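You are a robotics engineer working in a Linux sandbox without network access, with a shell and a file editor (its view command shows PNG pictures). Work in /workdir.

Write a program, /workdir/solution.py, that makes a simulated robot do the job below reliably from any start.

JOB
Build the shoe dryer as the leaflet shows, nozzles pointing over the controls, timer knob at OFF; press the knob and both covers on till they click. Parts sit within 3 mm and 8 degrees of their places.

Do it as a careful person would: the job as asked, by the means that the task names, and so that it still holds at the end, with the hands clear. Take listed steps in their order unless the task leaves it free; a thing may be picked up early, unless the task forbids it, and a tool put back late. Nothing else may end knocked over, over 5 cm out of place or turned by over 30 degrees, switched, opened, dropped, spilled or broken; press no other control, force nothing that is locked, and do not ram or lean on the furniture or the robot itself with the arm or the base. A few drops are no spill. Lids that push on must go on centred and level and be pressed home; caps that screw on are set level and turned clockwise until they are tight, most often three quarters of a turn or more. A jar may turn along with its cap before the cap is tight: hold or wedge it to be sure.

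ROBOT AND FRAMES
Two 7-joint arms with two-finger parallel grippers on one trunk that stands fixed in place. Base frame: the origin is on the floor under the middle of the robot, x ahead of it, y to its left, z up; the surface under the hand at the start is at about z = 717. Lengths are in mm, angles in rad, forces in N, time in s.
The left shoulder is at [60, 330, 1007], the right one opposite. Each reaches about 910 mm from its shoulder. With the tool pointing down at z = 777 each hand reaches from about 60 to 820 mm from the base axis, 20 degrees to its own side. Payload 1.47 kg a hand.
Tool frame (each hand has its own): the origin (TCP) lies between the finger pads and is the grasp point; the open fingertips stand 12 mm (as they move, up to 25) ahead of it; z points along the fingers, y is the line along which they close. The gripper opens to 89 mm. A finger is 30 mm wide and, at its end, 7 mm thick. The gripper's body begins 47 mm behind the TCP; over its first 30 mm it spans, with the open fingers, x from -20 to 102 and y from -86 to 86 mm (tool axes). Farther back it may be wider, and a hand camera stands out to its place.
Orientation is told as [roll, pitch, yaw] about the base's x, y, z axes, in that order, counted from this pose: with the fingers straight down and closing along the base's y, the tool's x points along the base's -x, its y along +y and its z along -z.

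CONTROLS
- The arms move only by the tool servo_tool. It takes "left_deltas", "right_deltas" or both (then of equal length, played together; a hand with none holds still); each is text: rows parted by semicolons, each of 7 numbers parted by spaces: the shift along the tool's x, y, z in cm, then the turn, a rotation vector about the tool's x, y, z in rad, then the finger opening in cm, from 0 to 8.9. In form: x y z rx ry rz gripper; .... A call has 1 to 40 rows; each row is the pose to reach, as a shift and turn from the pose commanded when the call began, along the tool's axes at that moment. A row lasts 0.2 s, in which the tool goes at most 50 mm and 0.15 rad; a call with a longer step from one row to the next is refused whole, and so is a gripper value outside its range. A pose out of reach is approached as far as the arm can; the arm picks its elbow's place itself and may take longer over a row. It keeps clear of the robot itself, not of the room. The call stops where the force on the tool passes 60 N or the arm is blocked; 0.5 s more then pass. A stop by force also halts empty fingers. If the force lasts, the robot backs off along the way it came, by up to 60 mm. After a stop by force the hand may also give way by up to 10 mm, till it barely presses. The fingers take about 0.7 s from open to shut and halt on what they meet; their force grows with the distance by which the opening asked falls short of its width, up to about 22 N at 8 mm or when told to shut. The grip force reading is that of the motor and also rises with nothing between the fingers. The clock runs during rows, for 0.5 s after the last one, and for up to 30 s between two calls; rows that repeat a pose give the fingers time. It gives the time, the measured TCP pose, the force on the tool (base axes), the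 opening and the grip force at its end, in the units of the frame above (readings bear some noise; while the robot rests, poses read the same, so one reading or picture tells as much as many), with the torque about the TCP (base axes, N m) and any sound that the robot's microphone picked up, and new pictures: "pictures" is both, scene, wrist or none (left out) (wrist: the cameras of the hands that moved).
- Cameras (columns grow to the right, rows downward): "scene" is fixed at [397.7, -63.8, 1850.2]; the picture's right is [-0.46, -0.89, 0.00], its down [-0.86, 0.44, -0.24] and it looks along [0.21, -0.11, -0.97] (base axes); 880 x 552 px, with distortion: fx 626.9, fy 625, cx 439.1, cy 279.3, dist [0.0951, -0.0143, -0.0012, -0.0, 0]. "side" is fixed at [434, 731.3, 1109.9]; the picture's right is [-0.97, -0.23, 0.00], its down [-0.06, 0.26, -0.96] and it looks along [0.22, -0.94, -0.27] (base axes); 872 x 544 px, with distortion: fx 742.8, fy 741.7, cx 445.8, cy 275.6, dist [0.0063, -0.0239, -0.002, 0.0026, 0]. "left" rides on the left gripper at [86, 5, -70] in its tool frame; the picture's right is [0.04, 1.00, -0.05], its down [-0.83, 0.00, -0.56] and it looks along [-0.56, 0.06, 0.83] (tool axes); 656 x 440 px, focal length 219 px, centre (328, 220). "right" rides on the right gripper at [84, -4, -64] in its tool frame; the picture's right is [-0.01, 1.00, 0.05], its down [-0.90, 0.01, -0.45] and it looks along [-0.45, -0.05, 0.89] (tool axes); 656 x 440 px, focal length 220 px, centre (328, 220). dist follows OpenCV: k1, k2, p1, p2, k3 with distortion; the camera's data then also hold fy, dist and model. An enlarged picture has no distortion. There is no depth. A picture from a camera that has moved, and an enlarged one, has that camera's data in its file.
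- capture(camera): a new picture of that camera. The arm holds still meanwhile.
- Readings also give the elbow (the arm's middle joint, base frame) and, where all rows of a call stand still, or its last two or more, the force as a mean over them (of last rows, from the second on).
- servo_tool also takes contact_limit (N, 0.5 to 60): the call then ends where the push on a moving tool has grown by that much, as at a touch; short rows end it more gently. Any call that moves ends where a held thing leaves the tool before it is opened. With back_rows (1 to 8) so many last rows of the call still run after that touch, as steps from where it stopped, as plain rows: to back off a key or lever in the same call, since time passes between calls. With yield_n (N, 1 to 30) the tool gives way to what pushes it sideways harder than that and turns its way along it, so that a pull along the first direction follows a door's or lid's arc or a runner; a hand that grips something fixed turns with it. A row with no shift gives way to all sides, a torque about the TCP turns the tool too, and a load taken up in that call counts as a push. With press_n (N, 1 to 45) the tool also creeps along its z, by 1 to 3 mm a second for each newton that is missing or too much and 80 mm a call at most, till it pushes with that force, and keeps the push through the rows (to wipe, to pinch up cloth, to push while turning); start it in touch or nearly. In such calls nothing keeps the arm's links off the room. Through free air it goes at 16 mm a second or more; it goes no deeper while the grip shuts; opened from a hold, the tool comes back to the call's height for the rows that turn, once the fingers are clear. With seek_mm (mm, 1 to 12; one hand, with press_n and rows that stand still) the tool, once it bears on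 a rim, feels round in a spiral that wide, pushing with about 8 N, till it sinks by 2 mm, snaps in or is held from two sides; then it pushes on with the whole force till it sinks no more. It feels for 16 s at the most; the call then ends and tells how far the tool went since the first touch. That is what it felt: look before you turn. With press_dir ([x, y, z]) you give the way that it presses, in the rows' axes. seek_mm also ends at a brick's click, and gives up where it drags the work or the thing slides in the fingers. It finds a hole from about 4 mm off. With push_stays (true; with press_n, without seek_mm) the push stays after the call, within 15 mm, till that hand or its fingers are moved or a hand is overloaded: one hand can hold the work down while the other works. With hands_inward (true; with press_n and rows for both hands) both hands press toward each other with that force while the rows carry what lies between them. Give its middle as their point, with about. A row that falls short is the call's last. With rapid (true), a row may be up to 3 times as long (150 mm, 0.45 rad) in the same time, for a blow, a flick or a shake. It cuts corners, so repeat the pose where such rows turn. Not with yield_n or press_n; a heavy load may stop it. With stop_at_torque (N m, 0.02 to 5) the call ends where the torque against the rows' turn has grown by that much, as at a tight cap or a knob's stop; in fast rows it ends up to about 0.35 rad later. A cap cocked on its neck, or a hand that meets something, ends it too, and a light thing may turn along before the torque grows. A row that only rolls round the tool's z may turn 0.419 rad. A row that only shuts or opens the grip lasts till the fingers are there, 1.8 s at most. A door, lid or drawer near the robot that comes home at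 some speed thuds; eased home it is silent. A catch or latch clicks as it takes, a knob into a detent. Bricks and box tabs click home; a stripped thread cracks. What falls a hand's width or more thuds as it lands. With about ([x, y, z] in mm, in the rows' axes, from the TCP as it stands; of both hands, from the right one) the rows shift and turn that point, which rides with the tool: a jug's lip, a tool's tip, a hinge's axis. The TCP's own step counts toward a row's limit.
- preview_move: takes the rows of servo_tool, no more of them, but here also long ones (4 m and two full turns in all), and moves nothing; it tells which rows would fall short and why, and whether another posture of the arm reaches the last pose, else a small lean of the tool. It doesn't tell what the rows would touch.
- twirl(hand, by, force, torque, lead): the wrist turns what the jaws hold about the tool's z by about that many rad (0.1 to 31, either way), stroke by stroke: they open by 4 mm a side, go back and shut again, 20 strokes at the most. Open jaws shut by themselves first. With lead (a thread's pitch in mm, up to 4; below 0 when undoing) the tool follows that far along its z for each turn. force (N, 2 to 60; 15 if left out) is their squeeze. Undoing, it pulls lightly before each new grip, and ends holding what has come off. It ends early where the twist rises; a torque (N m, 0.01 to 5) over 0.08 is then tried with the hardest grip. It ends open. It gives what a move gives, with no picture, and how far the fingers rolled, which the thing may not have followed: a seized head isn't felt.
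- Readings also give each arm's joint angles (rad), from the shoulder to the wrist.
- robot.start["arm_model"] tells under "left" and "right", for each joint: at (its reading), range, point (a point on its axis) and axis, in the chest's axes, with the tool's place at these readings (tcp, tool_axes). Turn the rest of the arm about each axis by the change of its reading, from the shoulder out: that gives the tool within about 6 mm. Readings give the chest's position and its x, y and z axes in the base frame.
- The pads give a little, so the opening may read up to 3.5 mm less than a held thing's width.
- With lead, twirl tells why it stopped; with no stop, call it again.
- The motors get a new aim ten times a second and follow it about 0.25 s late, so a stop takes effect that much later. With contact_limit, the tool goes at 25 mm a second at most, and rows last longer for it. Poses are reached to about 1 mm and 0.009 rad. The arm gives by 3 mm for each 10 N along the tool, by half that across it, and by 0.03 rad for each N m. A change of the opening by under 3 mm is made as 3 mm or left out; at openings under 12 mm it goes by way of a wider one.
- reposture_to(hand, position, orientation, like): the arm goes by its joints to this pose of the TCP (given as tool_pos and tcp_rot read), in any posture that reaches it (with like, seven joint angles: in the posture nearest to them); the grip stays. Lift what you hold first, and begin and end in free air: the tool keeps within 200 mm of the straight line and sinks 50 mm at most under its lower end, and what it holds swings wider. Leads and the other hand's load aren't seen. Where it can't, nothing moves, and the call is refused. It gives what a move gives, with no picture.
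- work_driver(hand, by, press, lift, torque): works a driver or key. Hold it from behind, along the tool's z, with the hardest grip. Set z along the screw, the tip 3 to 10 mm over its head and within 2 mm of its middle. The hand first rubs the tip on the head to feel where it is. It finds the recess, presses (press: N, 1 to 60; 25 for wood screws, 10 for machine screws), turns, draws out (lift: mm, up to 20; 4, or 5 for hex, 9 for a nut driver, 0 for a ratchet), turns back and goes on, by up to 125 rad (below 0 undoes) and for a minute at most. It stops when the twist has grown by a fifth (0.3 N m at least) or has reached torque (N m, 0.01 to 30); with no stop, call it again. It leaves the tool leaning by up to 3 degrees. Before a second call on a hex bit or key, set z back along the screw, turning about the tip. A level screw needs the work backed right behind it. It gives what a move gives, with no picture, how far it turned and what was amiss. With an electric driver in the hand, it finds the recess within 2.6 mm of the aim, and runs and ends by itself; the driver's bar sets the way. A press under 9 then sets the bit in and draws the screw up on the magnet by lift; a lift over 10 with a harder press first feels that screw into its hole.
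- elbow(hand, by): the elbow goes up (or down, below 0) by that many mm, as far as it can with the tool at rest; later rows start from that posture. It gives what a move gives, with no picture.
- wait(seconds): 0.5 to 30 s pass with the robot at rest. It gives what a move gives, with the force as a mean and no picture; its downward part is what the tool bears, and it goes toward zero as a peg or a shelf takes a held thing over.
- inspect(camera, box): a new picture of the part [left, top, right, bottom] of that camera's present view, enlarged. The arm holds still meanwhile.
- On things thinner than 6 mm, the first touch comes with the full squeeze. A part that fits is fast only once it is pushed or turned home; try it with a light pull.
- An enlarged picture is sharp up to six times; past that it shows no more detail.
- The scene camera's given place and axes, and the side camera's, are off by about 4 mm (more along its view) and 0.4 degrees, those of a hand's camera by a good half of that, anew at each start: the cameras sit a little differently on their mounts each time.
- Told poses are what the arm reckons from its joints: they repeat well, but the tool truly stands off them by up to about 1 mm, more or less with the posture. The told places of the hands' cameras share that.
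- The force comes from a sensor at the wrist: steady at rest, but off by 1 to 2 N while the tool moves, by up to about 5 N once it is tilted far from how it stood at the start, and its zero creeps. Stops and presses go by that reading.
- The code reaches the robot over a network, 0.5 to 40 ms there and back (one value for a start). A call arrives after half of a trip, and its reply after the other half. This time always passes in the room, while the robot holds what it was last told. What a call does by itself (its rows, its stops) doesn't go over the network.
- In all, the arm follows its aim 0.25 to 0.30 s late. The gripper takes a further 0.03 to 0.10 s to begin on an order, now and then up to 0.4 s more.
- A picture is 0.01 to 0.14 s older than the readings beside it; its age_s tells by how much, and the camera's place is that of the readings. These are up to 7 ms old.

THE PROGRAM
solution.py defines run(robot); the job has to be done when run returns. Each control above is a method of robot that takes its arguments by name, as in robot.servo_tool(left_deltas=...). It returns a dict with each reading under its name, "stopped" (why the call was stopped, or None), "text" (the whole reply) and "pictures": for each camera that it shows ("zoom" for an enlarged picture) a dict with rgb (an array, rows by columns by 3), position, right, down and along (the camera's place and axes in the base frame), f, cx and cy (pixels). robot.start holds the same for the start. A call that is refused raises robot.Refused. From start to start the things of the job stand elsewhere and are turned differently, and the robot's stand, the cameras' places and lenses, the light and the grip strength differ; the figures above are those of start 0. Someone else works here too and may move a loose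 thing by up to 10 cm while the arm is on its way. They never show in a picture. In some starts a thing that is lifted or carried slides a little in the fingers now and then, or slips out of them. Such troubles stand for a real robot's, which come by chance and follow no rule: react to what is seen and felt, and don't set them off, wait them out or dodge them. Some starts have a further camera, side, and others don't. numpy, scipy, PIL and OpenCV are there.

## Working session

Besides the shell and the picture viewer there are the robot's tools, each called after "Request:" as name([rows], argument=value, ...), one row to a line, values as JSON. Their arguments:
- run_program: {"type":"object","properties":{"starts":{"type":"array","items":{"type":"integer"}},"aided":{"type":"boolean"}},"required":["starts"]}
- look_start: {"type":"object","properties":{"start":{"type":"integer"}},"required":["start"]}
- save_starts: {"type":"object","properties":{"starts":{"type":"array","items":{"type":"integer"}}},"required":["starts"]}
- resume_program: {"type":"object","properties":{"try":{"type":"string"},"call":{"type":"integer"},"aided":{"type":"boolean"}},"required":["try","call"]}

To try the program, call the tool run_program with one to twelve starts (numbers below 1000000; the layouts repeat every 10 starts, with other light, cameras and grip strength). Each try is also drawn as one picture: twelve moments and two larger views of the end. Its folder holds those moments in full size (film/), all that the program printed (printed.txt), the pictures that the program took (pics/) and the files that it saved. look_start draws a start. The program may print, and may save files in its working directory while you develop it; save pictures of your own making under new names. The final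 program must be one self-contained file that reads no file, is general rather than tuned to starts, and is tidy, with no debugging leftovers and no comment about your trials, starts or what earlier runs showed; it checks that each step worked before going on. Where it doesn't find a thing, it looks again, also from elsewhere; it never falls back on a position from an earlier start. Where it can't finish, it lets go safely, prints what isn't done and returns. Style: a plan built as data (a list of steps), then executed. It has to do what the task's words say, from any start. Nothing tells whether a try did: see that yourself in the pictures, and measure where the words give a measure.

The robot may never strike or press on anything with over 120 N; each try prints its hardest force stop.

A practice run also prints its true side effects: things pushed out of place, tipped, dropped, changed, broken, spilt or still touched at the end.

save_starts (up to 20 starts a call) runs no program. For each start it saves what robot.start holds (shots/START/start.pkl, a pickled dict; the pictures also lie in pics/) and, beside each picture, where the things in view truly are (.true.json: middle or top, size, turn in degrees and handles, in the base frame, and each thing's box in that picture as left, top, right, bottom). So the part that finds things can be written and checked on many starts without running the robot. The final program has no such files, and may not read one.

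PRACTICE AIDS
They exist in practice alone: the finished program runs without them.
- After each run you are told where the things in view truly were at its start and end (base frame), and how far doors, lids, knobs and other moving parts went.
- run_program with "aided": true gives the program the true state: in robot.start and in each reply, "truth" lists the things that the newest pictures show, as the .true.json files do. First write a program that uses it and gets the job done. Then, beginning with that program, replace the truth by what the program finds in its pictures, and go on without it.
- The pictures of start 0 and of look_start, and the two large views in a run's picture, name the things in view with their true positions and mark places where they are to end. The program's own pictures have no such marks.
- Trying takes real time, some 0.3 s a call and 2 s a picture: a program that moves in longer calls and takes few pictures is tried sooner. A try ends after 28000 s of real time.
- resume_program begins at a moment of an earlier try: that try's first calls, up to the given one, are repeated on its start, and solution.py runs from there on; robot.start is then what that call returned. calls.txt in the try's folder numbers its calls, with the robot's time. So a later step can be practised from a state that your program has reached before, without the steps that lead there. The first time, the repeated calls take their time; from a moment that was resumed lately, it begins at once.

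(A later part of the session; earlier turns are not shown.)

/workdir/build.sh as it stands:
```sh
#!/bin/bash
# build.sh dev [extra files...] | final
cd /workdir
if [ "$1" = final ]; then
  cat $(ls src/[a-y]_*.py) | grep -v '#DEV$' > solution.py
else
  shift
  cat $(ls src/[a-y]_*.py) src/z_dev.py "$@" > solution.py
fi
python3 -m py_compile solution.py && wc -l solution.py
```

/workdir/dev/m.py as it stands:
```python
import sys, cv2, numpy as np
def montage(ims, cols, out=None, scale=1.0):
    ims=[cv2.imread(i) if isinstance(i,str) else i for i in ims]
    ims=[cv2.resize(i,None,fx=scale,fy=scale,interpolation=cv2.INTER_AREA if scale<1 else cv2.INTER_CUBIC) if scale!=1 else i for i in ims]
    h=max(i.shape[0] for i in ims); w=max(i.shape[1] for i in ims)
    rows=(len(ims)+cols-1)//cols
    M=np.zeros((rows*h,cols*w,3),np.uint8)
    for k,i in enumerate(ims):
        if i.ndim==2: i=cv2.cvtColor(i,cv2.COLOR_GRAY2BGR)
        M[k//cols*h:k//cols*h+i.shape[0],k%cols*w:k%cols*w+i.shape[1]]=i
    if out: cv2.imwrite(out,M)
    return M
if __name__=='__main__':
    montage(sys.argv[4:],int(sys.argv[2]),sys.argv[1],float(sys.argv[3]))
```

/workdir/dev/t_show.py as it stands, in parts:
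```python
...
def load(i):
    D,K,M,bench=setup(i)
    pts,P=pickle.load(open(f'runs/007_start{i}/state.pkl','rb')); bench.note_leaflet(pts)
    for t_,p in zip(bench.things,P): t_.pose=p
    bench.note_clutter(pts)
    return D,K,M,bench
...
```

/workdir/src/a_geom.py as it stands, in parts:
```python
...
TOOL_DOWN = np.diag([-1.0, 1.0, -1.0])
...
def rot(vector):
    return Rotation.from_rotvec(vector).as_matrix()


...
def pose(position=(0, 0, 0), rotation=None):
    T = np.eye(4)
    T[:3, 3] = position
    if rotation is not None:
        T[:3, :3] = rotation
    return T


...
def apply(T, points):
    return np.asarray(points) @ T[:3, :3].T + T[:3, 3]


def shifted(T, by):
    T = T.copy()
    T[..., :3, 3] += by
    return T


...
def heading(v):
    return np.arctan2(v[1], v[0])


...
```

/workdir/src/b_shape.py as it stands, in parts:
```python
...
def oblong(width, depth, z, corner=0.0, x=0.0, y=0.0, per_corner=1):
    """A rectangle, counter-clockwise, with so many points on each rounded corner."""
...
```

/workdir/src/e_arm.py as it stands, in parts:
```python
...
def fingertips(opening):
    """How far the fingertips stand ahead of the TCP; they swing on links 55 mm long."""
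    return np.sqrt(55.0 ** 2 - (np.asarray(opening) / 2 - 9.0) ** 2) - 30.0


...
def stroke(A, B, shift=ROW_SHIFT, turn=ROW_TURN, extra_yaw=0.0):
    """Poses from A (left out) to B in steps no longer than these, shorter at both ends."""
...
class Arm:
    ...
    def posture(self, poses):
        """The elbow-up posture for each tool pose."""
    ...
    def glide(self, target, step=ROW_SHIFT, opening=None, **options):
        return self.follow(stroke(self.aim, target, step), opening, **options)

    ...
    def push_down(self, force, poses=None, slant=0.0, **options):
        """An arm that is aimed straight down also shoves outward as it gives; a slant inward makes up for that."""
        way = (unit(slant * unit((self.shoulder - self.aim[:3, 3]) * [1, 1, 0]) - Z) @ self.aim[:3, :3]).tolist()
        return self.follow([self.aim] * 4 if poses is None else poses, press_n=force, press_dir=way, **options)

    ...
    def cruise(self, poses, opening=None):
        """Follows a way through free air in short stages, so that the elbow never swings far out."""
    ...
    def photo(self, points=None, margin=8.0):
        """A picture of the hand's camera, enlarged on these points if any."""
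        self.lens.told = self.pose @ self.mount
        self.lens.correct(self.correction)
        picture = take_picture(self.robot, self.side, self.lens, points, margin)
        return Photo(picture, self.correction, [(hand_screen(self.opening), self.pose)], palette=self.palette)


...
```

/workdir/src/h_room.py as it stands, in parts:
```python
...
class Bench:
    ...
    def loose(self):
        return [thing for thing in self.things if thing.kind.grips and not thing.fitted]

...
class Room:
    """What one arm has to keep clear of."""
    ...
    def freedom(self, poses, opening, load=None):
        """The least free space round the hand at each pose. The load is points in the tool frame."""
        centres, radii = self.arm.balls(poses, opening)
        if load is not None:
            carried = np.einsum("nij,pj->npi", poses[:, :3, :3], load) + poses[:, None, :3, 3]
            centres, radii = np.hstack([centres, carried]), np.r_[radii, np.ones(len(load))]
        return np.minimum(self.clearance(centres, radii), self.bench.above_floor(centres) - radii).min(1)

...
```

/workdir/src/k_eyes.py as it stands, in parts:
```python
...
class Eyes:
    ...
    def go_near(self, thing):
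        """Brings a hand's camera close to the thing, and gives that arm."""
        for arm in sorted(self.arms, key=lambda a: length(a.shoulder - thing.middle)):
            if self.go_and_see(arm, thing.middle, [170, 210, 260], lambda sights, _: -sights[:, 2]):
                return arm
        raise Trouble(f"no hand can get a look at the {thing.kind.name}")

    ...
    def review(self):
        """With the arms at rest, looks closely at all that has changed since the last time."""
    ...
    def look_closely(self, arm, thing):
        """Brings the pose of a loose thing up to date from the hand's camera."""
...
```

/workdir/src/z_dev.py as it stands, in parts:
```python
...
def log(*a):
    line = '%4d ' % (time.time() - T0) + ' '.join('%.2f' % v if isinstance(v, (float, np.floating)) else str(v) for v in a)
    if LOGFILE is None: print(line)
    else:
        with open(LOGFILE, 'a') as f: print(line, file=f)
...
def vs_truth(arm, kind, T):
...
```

```bash
cd /workdir && cat > dev/sh.sh <<'EOF'
#!/bin/bash
# sh.sh : compacts a log on stdin
grep -v reposture | sed -E -e "s/'contact_limit'/cl/" -e "s/, 'press_dir': \[[^]]*\]//" -e 's/ +/ /g' -e "s/; the commanded pose[^[]*//" -e "s/the force on the tool changed by as much as was asked/touch/" -e "s/\['stops so far: [0-9]+'\]//" -e "s/stopped in row ([0-9]+) \((right|left) hand\): /STOP\1 /" | cut -c1-${1:-180}
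EOF
chmod +x dev/sh.sh; grep -E "SLIDE|press_n|close|MOVE|review|TROUB|touch|stopped" runs/018_start27/log.txt | dev/sh.sh | head -48
```

```text
 814 SLIDE nozzle [-67.61 18.12 0. ] [860.8 -43.3 796. ] yaw 90.0 tilt 137.0
 823 #907 t=971 r 10 {cl: 3} at [860.5 -43.5 793.9] err [-0.3 -0.2 9.9] 0.002 o 0.00 F [ 0.6 -1.6 1. ] elb 2 STOP7 touch
 830 #908 t=975 r 19 {'press_n': 3} at [793.4 -25.4 770.3] err [ 0.5 -0. -23.6] 0.000 o 0.00 F [ 0.6 -2.3 0.1] elb 33 
 837 review nozzle False 0.03 343.05 [5.05 2.62 0. ]
 845 close nozzle 0.95 263.30 0.39 [ 0.99 0.03 -0.19] [870.5 -2. 743.3] yaw 14.5 tilt 60.6 3 TRUE off [-0.7 0.1 2. ] yaw 15.0 tilt 60
 845 TROUBLE no nozzle could be found and taken
 852 review nozzle False 0.90 343.14 [-0.98 -0.04 -0.11]
 855 SLIDE nozzle [-67.61 18.12 0. ] [858.4 -36. 796.1] yaw 90.0 tilt 137.0
 865 #939 t=1016 r 10 {cl: 3} at [858.4 -36.1 793.8] err [ 0. -0.1 9.7] 0.001 o 0.00 F [ 0.6 -2.3 1.2] elb 1 STOP7 touch
 872 #940 t=1020 r 19 {'press_n': 3} at [790.1 -18.6 767.1] err [ -0.7 -0.6 -26.7] 0.000 o 0.00 F [ 0.6 -1.7 0.4] elb 31 
 880 review nozzle False 0.06 342.34 [3.85 1.31 0. ]
 888 close nozzle 0.95 265.44 0.38 [ 0.99 -0.03 -0.27] [868.3 3.7 743.3] yaw 12.7 tilt 60.7 10 TRUE off [-1.2 -0.5 1.9] yaw 13.0 tilt 60
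 888 TROUBLE no nozzle could be found and taken
 894 review nozzle False 0.88 344.52 [-0.99 0.06 -0.09]
 897 SLIDE nozzle [-67.61 18.12 0. ] [871.1 -34.7 801.5] yaw 15.0 tilt 137.0
 906 #971 t=1060 r 10 {cl: 3} at [871.5 -34.6 801. ] err [ 0.4 0.1 11.5] 0.005 o 0.00 F [ 0.2 -1.8 0.9] elb 2 STOP8 touch
 914 #972 t=1064 r 19 {'press_n': 3} at [803.4 -17.7 777.7] err [ -0.5 -1.2 -23.3] 0.000 o 0.00 F [ 0.8 -1.9 0. ] elb 48 
 920 review nozzle False 0.05 345.15 [ 2.73 -0.17 0. ]
 930 close nozzle 0.93 315.55 0.36 [ 2.45 -0.07 -1.87] [883. 19.5 735.1] yaw -2.1 tilt 56.0 15 TRUE off [-0.7 -0.3 2.2] yaw -2.0 tilt 55
 930 TROUBLE no nozzle could be found and taken
 935 review nozzle False 0.90 355.94 [-1.78 0.37 -0.04]
 939 SLIDE nozzle [-60.62 35. 0. ] [862.1 -18.6 791.7] yaw 120.0 tilt 137.0
 948 #1006 t=1103 r 10 {cl: 3} at [862.3 -19.3 788.6] err [ 0.2 -0.7 8.9] 0.004 o 0.00 F [ 0.5 -1.2 0.7] elb 4 STOP9 touch
 956 #1007 t=1108 r 19 {'press_n': 3} at [801.6 16.3 762.9] err [ -0.1 0.6 -25.7] 0.000 o 0.00 F [ 0.6 -1.8 0. ] elb 22 ['heard: thud, thud, thud, thud']
 962 review nozzle False 0.03 354.58 [-0.75 0.03 0. ]
1019 TROUBLE no nozzle could be found and taken
1078 TROUBLE no nozzle could be found and taken
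1137 TROUBLE no nozzle could be found and taken
1198 TROUBLE no nozzle could be found and taken
1254 TROUBLE no nozzle could be found and taken
1308 TROUBLE no nozzle could be found and taken
1362 TROUBLE no nozzle could be found and taken
```

Request:
save_starts(starts=[37,47,57,67,77,87,34,44,54,64])

```text
shots/37: start.pkl, pics/000_scene.true.json, pics/000_right.true.json, pics/000_left.true.json, pics/000_side.true.json
shots/47: start.pkl, pics/000_scene.true.json, pics/000_right.true.json, pics/000_left.true.json, pics/000_side.true.json
shots/57: start.pkl, pics/000_scene.true.json, pics/000_right.true.json, pics/000_left.true.json, pics/000_side.true.json
shots/67: start.pkl, pics/000_scene.true.json, pics/000_right.true.json, pics/000_left.true.json, pics/000_side.true.json
shots/77: start.pkl, pics/000_scene.true.json, pics/000_right.true.json, pics/000_left.true.json, pics/000_side.true.json
shots/87: start.pkl, pics/000_scene.true.json, pics/000_right.true.json, pics/000_left.true.json, pics/000_side.true.json
shots/34: start.pkl, pics/000_scene.true.json, pics/000_right.true.json, pics/000_left.true.json, pics/000_side.true.json
shots/44: start.pkl, pics/000_scene.true.json, pics/000_right.true.json, pics/000_left.true.json, pics/000_side.true.json
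shots/54: start.pkl, pics/000_scene.true.json, pics/000_right.true.json, pics/000_left.true.json, pics/000_side.true.json
shots/64: start.pkl, pics/000_scene.true.json, pics/000_right.true.json, pics/000_left.true.json, pics/000_side.true.json
```

```bash
cd /workdir && cat exp/x3.py | head -30
```

```text
def execute(worker, steps):
    b = worker.bench; eyes = worker.eyes
    checkpoint(worker, 0)
    def side(t): return t.kind.name == 'nozzle' and t.pose is not None and abs(t.pose[2, 0]) > 0.9
    th = next(t for t in b.loose() if side(t)); kind = th.kind; handy = kind.rests[1][:3, :3]
    old = Worker.let_go; n = [0]
    def shot(arm, pts):
        n[0] += 1
        cv2.imwrite('tip%02d.jpg' % n[0], arm.photo(pts, 40).rgb[..., ::-1])
        log('SHOT', n[0], vs_truth(arm, kind, th.pose))
    def let_go(self, arm, opening):
        pts = th.corners; self.eyes.handled.append(pts)
        shot(arm, pts); arm.load = None
        arm.set_opening(max(opening, arm.opening + 4)); shot(arm, pts)
        arm.glide(arm.aim @ pose(-Z * 15), 5); shot(arm, pts)
        arm.glide(arm.aim @ pose(-Z * 30), 5); shot(arm, pts)
    for k, short in [(6, 0), (5, 0), (5, 5), (4, 10), (5, 0), (4, 10)]:
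        try:
            if not side(th):
                Worker.let_go = old
                spots = [Spot(s.pose, cost=s.cost, short=3) for axis in (Y, -Y) for a in (0.9, 1.0) for s in spots_on_board(b, kind, [shifted(kind.grounded(rot(axis * a) @ handy), Z * 3)], (th,))]
                worker.put(worker.take(best_move(b, [th], spots))); eyes.review()
            Worker.let_go = let_go
            spots = [Spot(s.pose, cost=s.cost, short=short) for axis in (Y, -Y) for s in spots_on_board(b, kind, [shifted(kind.grounded(rot(axis * 0.0875 * k) @ handy), Z * short)], (th,))]
            for _ in range(3):
                m = best_move(b, [th], spots)
                log('EXP', 5 * k, short, bool(m))
                if not m: break
                m = worker.take(m); worker.put(m); eyes.review()
```

```bash
cd /workdir && python3 - <<'EOF'
import json,glob,numpy as np
for s in list(range(20))+[37,47,57,67,77,87,34,44,54,64]:
    seen={}
    for f in glob.glob(f'shots/{s}/pics/*.true.json'):
        tr=json.load(open(f)); tr=tr['things'] if isinstance(tr,dict) else tr
        for t in tr:
            if 'centre' in t: seen[(t['name'],tuple(round(v) for v in t['centre']))]=(t.get('yaw'),t.get('tilt',0))
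    d=lambda c: round(min(np.hypot(c[0]-60,c[1]-y) for y in (330,-330)))
    print(s,[(k[0].replace('toe ','').replace(' air',''),k[1],v,d(k[1])) for k,v in sorted(seen.items()) if d(k[1])>825 or (s%10==4 and 'short' in k[0])])
EOF
```

```text
0 [('drip cup', (871, 125, 731), (-64.0, 0), 837)]
1 []
2 [('short tube', (902, -268, 758), (-72.0, 0), 844), ('nozzle', (908, -412, 725), (51.0, 66), 852)]
3 []
4 [('short tube', (712, -480, 727), (-93.0, 90), 669), ('short tube', (752, -466, 724), (-7.0, 90), 705)]
5 [('nozzle', (890, -125, 728), (110.0, 66), 855)]
6 []
7 [('nozzle', (885, -52, 744), (14.0, 60), 871)]
8 []
9 [('cedar block', (851, -63, 730), (-159.0, 0), 835)]
10 [('drip cup', (871, 125, 731), (-64.0, 0), 837)]
11 []
12 [('short tube', (902, -268, 758), (-72.0, 0), 844), ('nozzle', (919, -433, 725), (15.0, 66), 865)]
13 []
14 [('short tube', (709, -472, 727), (86.0, 90), 664), ('short tube', (759, -481, 724), (-7.0, 90), 715)]
15 [('nozzle', (902, -121, 728), (110.0, 66), 868)]
16 []
17 [('nozzle', (884, -51, 744), (14.0, 60), 870)]
18 []
19 [('cedar block', (851, -63, 730), (-159.0, 0), 835)]
37 [('nozzle', (886, -56, 744), (14.0, 60), 870)]
47 [('nozzle', (908, -42, 739), (-8.0, 55), 896)]
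57 [('nozzle', (885, -53, 744), (14.0, 60), 870)]
67 [('nozzle', (885, -54, 744), (14.0, 60), 870)]
77 [('nozzle', (883, -47, 744), (14.0, 60), 870)]
87 [('nozzle', (885, -53, 744), (14.0, 60), 870)]
34 [('short tube', (707, -481, 727), (15.0, 90), 664), ('short tube', (753, -467, 724), (-4.0, 90), 706)]
44 [('short tube', (709, -484, 727), (70.0, 90), 667), ('short tube', (747, -465, 724), (-15.0, 90), 700)]
54 [('short tube', (712, -475, 727), (-90.0, 90), 668), ('short tube', (753, -466, 724), (-5.0, 90), 706)]
64 [('short tube', (710, -478, 727), (-93.0, 90), 667), ('short tube', (752, -468, 724), (-4.0, 90), 706)]
```

```bash
cd /workdir && cat > exp/x4.py <<'EOF'

def experiment(worker, steps):
    b = worker.bench; eyes = worker.eyes; arm = b.arms[1]
    th = b.loose()[0]
    for name, roll, opening, force, dist in [('pad', np.pi / 2, 36, 4, 12), ('shutX', np.pi / 2, 0, 4, 12), ('shutY', 0, 0, 4, 12), ('shutX', np.pi / 2, 0, 2, 12), ('pad', np.pi / 2, 36, 2, 30), ('shutY', 0, 0, 2, 30)]:
        try:
            eyes.look_closely(eyes.go_near(th), th)
            cloud = apply(th.pose, th.kind.shape.skin); top = cloud[cloud[:, 2] > cloud[:, 2].max() - 2].mean(0)
            out = heading(top - arm.shoulder)
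            R = rot(Z * out) @ rot(-Y * 0.75) @ rot(Z * np.pi) @ TOOL_DOWN @ rot(Z * roll)
            if opening: edge = max((R @ [0, s * opening / 2, fingertips(opening)] for s in (1, -1)), key=lambda p: p[2])
            else:
                c = oblong(30, 14, fingertips(0)) @ R.T; edge = c[c[:, 2] < c[:, 2].min() + 0.1].mean(0)
            T = pose(top - edge, R); p = arm.posture(T[None])
            log('EXP', name, force, dist, top, p['slack'], p['bend'], Room(b, arm, (th,)).freedom(T[None], opening))
            arm.glide(shifted(arm.aim, Z * 15) @ pose(-Z * 30), 15)
            arm.cruise(stroke(arm.aim, shifted(T, Z * 30) @ pose(-Z * 40)), opening)
            arm.glide(shifted(T, Z * 6), 8, contact_limit=3)
            arm.glide(shifted(T, -Z * 5), 1.5, contact_limit=3)
            cv2.imwrite('x_%s_%d_a.jpg' % (name, force), arm.photo(th.corners, 30).rgb[..., ::-1])
            way = -rot(Z * out)[:, 0] * dist
            arm.push_down(force, [arm.aim] * 5 + list(stroke(arm.aim, shifted(arm.aim, way), 2)))
            cv2.imwrite('x_%s_%d_b.jpg' % (name, force), arm.photo(th.corners, 30).rgb[..., ::-1])
            log('RESULT', way, vs_truth(arm, th.kind, th.pose))
            arm.glide(shifted(arm.aim, Z * 35), 5)
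            eyes.review()
        except Trouble as t:
            log('TROUBLE', t); eyes.review()
EOF
./build.sh dev exp/x4.py
```

```text
2626 solution.py
```

Request:
resume_program(try="017_start27", call=901, aided=true)

```text
start 27: the program ran to its end; ended at 1158 s after 162 calls; force stops 0; side effects: none; picture: runs/020_start27/film.png
truly, at the start (base frame, mm): fan wheel middle [556.0, -180.0, 749.0], turned 9.0 degrees; air filter middle [650.0, -198.0, 743.0], turned 136.0 degrees; cedar block middle [586.0, -551.0, 747.0], turned -57.0 degrees; drip cup middle [616.0, -55.0, 739.0], turned -25.0 degrees; long air tube middle [808.0, -197.0, 805.0], turned 58.0 degrees; toe nozzle middle [884.0, -51.0, 744.0], turned 14.0 degrees; drip cup middle [538.0, -293.0, 742.0], turned -49.0 degrees; long air tube middle [733.0, -149.0, 805.0], turned 58.0 degrees; toe nozzle middle [789.0, -60.0, 774.0], turned 148.0 degrees; drip cup middle [297.0, -625.0, 742.0], turned 141.0 degrees; short air tube middle [522.0, -509.0, 775.0], turned -74.0 degrees; toe nozzle middle [499.0, -720.0, 744.0], turned 47.0 degrees; drip cup middle [428.0, -393.0, 742.0], turned 59.0 degrees; short air tube middle [584.0, -380.0, 775.0], turned 56.0 degrees; toe nozzle middle [437.0, -615.0, 774.0], turned -32.0 degrees; intake cover middle [691.0, -10.0, 744.0], turned 21.0 degrees
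truly, at the end (base frame, mm): drip cup middle [748.0, -380.0, 789.0], turned -121.0 degrees; long air tube middle [787.0, -318.0, 856.0], turned 58.0 degrees; toe nozzle middle [887.0, -53.0, 744.0], turned 14.0 degrees; drip cup middle [709.0, -442.0, 789.0], turned 58.0 degrees; long air tube middle [748.0, -380.0, 855.0], turned 58.0 degrees; toe nozzle middle [653.0, -493.0, 888.0], turned -122.0 degrees; drip cup middle [787.0, -318.0, 789.0], turned -122.0 degrees; short air tube middle [709.0, -442.0, 826.0], turned 58.0 degrees; toe nozzle middle [731.0, -369.0, 948.0], turned -122.0 degrees; drip cup middle [670.0, -504.0, 789.0], turned 58.0 degrees; short air tube middle [670.0, -504.0, 826.0], turned 58.0 degrees; toe nozzle middle [692.0, -432.0, 888.0], turned -122.0 degrees; intake cover middle [665.0, -371.0, 792.0], turned 60.0 degrees; cedar cover middle [617.0, -446.0, 792.0], turned 58.0 degrees; timer knob middle [713.0, -295.0, 792.0], turned -123.0 degrees; shoe dryer board middle [638.0, -354.0, 739.0], turned -122.0 degrees
['nozzle']
```

```bash
cd /workdir && grep -E "EXP|RESULT|press_n|close|TROUB|touch|stopped" runs/019_start27/log.txt | dev/sh.sh | head -48
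```

```text
grep: runs/019_start27/log.txt: No such file or directory
```

```bash
cd /workdir && grep -E "EXP|RESULT|press_n|close|TROUB|touch|stopped" runs/020_start27/log.txt | dev/sh.sh | head -48; python3 dev/m.py v/t.png 3 0.7 runs/020_start27/x_{pad,shutX,shutY}_4_a.jpg runs/020_start27/x_{pad,shutX,shutY}_4_b.jpg
```

```text
 5 close nozzle 0.94 262.66 0.39 [0.03 0.4 0.1 ] [873.1 -8.9 743.7] yaw 14.2 tilt 60.7 1 TRUE off [-1.2 0.3 2.3] yaw 14.0 tilt 60
 5 EXP pad 4 12 [882.24 -45.54 773.63] [24.53] [0.19] [8.84]
 15 #914 t=981 r 9 {cl: 3} at [854.8 -54.9 777.7] err [0.6 0.4 3.6] 0.005 o 36.00 F [ 0.6 -2.1 1.4] elb 19 STOP9 touch
 24 #916 t=984 r 13 {'press_n': 4} at [844.3 -57.5 778.4] err [0.8 1.3 0.7] 0.010 o 36.80 F [ 0.6 -1. 4.8] elb 19 
 24 RESULT [-11.34 -3.92 -0. ] TRUE off [ 1.8 1.3 -0.7] yaw 14.0 tilt 61
 42 close nozzle 0.94 262.80 0.39 [ 1.14 -0.11 -0.04] [869.2 -10.4 743.5] yaw 15.4 tilt 60.8 5 TRUE off [-1.4 -0. 2.1] yaw 15.0 tilt 60
 42 EXP shutX 4 12 [879.07 -46.9 773.44] [12.25] [0.29] [14.]
 54 #944 t=1016 r 9 {cl: 3} at [868.7 -50.2 793.9] err [0.4 0.4 2.9] 0.003 o 0.00 F [ 0.7 -1.6 0.3] elb 15 STOP9 touch
 64 #946 t=1019 r 13 {'press_n': 4} at [857.9 -53.5 795. ] err [0.5 0.6 1.1] 0.008 o 0.00 F [ 0.8 -0.3 4.7] elb 17 
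 64 RESULT [-11.34 -3.92 -0. ] TRUE off [ 1.6 -0. 0.1] yaw 15.0 tilt 60
 83 close nozzle 0.95 260.66 0.40 [ 3.05 1.47 -0.23] [872.2 -8.9 743.3] yaw 14.6 tilt 60.6 10 TRUE off [-0.9 0.3 2. ] yaw 15.0 tilt 60
 83 EXP shutY 4 12 [881.57 -45.51 773.53] [4.33] [0.37] [14.]
 89 #969 t=1046 r 9 {cl: 3} at [876.9 -47. 800.8] err [0.6 0.3 4.3] 0.005 o 0.00 F [ 0. -2.2 0.6] elb 1 STOP9 touch
 99 #971 t=1049 r 13 {'press_n': 4} at [865.2 -50.2 802.3] err [-0.4 0.7 1.5] 0.007 o 0.00 F [ 0.7 -0.7 4. ] elb 0 
 99 RESULT [-11.34 -3.93 -0. ] TRUE off [ 2.1 1.3 -0.8] yaw 15.0 tilt 61
 114 close nozzle 0.94 262.67 0.40 [ 1.09 -0.01 -0.08] [868.4 -10.6 743.4] yaw 15.6 tilt 60.8 13 TRUE off [-0.9 -0.3 1.9] yaw 16.0 tilt 60
 114 EXP shutX 2 12 [878.48 -47.13 773.45] [12.88] [0.29] [14.]
 124 #994 t=1079 r 9 {cl: 3} at [868. -51. 794.2] err [ 0.3 -0.1 3.2] 0.004 o 0.00 F [ 0.2 -1.9 0.7] elb 15 STOP9 touch
 134 #996 t=1083 r 13 {'press_n': 2} at [856.2 -54.8 794.1] err [-0.5 0.1 -0.1] 0.000 o 0.00 F [ 0.1 -0.7 1.4] elb 18 
 135 RESULT [-11.34 -3.92 -0. ] TRUE off [ 0.1 -0.3 2.1] yaw 16.0 tilt 60
 150 close nozzle 0.94 262.76 0.39 [ 1.17 -0.45 -0.2 ] [866.6 -11.3 743.3] yaw 16.1 tilt 60.7 16 TRUE off [-0.5 -0.8 1.9] yaw 16.0 tilt 60
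 150 EXP pad 2 30 [876.85 -47.64 773.52] [30.22] [0.16] [8.74]
 159 #1023 t=1113 r 9 {cl: 3} at [849.9 -57.2 777.6] err [1.1 0.1 3.6] 0.006 o 36.00 F [ 0.1 -1.9 0.8] elb 20 STOP9 touch
 171 #1025 t=1118 r 22 {'press_n': 2} at [821.9 -66.9 777.7] err [0.4 0.1 0.1] 0.004 o 35.20 F [ 3.2 -0.8 1. ] elb 3 
 172 RESULT [-28.35 -9.8 -0. ] TRUE off [-7.5 -1.8 2.2] yaw 14.0 tilt 60
 189 close nozzle 0.95 265.47 0.39 [ 1.09 -0.17 -0.22] [874.9 -9.5 743.3] yaw 14.3 tilt 60.7 19 TRUE off [-0.4 -0.3 1.9] yaw 14.0 tilt 60
 189 EXP shutY 2 30 [884.04 -46.15 773.52] [2.22] [0.4] [14.]
 196 #1048 t=1144 r 9 {cl: 3} at [879.2 -47.5 801. ] err [0.4 0.5 4.5] 0.002 o 0.00 F [ 0.4 -2.2 0.8] elb 1 STOP9 touch
 208 #1050 t=1149 r 22 {'press_n': 2} at [850.6 -57.1 797.8] err [-0.2 0.2 -3.2] 0.000 o 0.00 F [ 0.4 -2.2 -0.1] elb 3 
 209 RESULT [-28.36 -9.77 -0. ] TRUE off [-1.4 1.7 2.2] yaw 14.0 tilt 60
```

View /workdir/v/t.png

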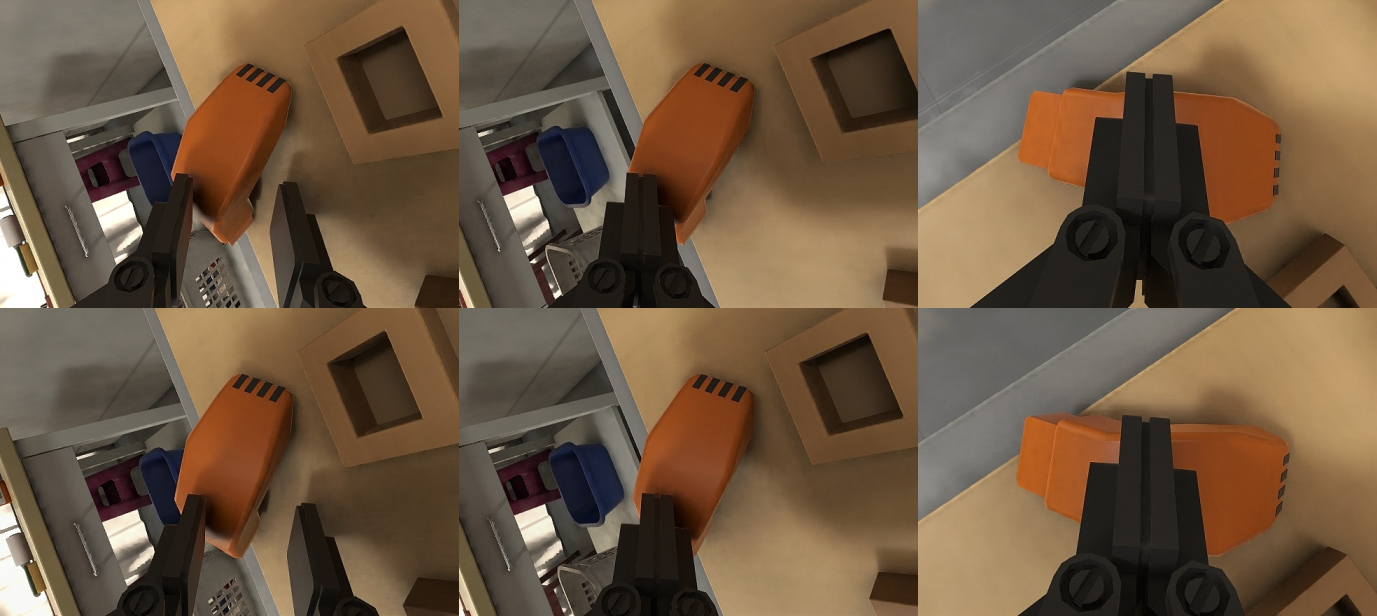

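```bash
cd /workdir && ls && wc -l src/* && cat build.sh && cat dev/cfg.json && ls runs | tail -20
```

```text
__pycache__
bak
build.sh
dev
exp
pics
runs
shots
solution.py
src
start0
v
   139 src/a_geom.py
   148 src/b_shape.py
   200 src/c_kit.py
   165 src/d_edges.py
   263 src/e_arm.py
   232 src/f_scene.py
   237 src/g_search.py
   218 src/h_room.py
    37 src/i_steps.py
   353 src/j_plan.py
   281 src/k_eyes.py
   225 src/l_work.py
   100 src/z_dev.py
  2598 total
#!/bin/bash
# build.sh dev [extra files...] | final
cd /workdir
if [ "$1" = final ]; then
  cat $(ls src/[a-y]_*.py) | grep -v '#DEV$' > solution.py
else
  shift
  cat $(ls src/[a-y]_*.py) src/z_dev.py "$@" > solution.py
fi
python3 -m py_compile solution.py && wc -l solution.py
{"try":"017_start27","call":901}
011_start13
012_start0
012_start13
013_start15
014_start15
015_start15
016_start11
016_start12
016_start15
016_start18
016_start19
017_start22
017_start24
017_start25
017_start26
017_start27
017_start28
017_start29
018_start27
020_start27
```

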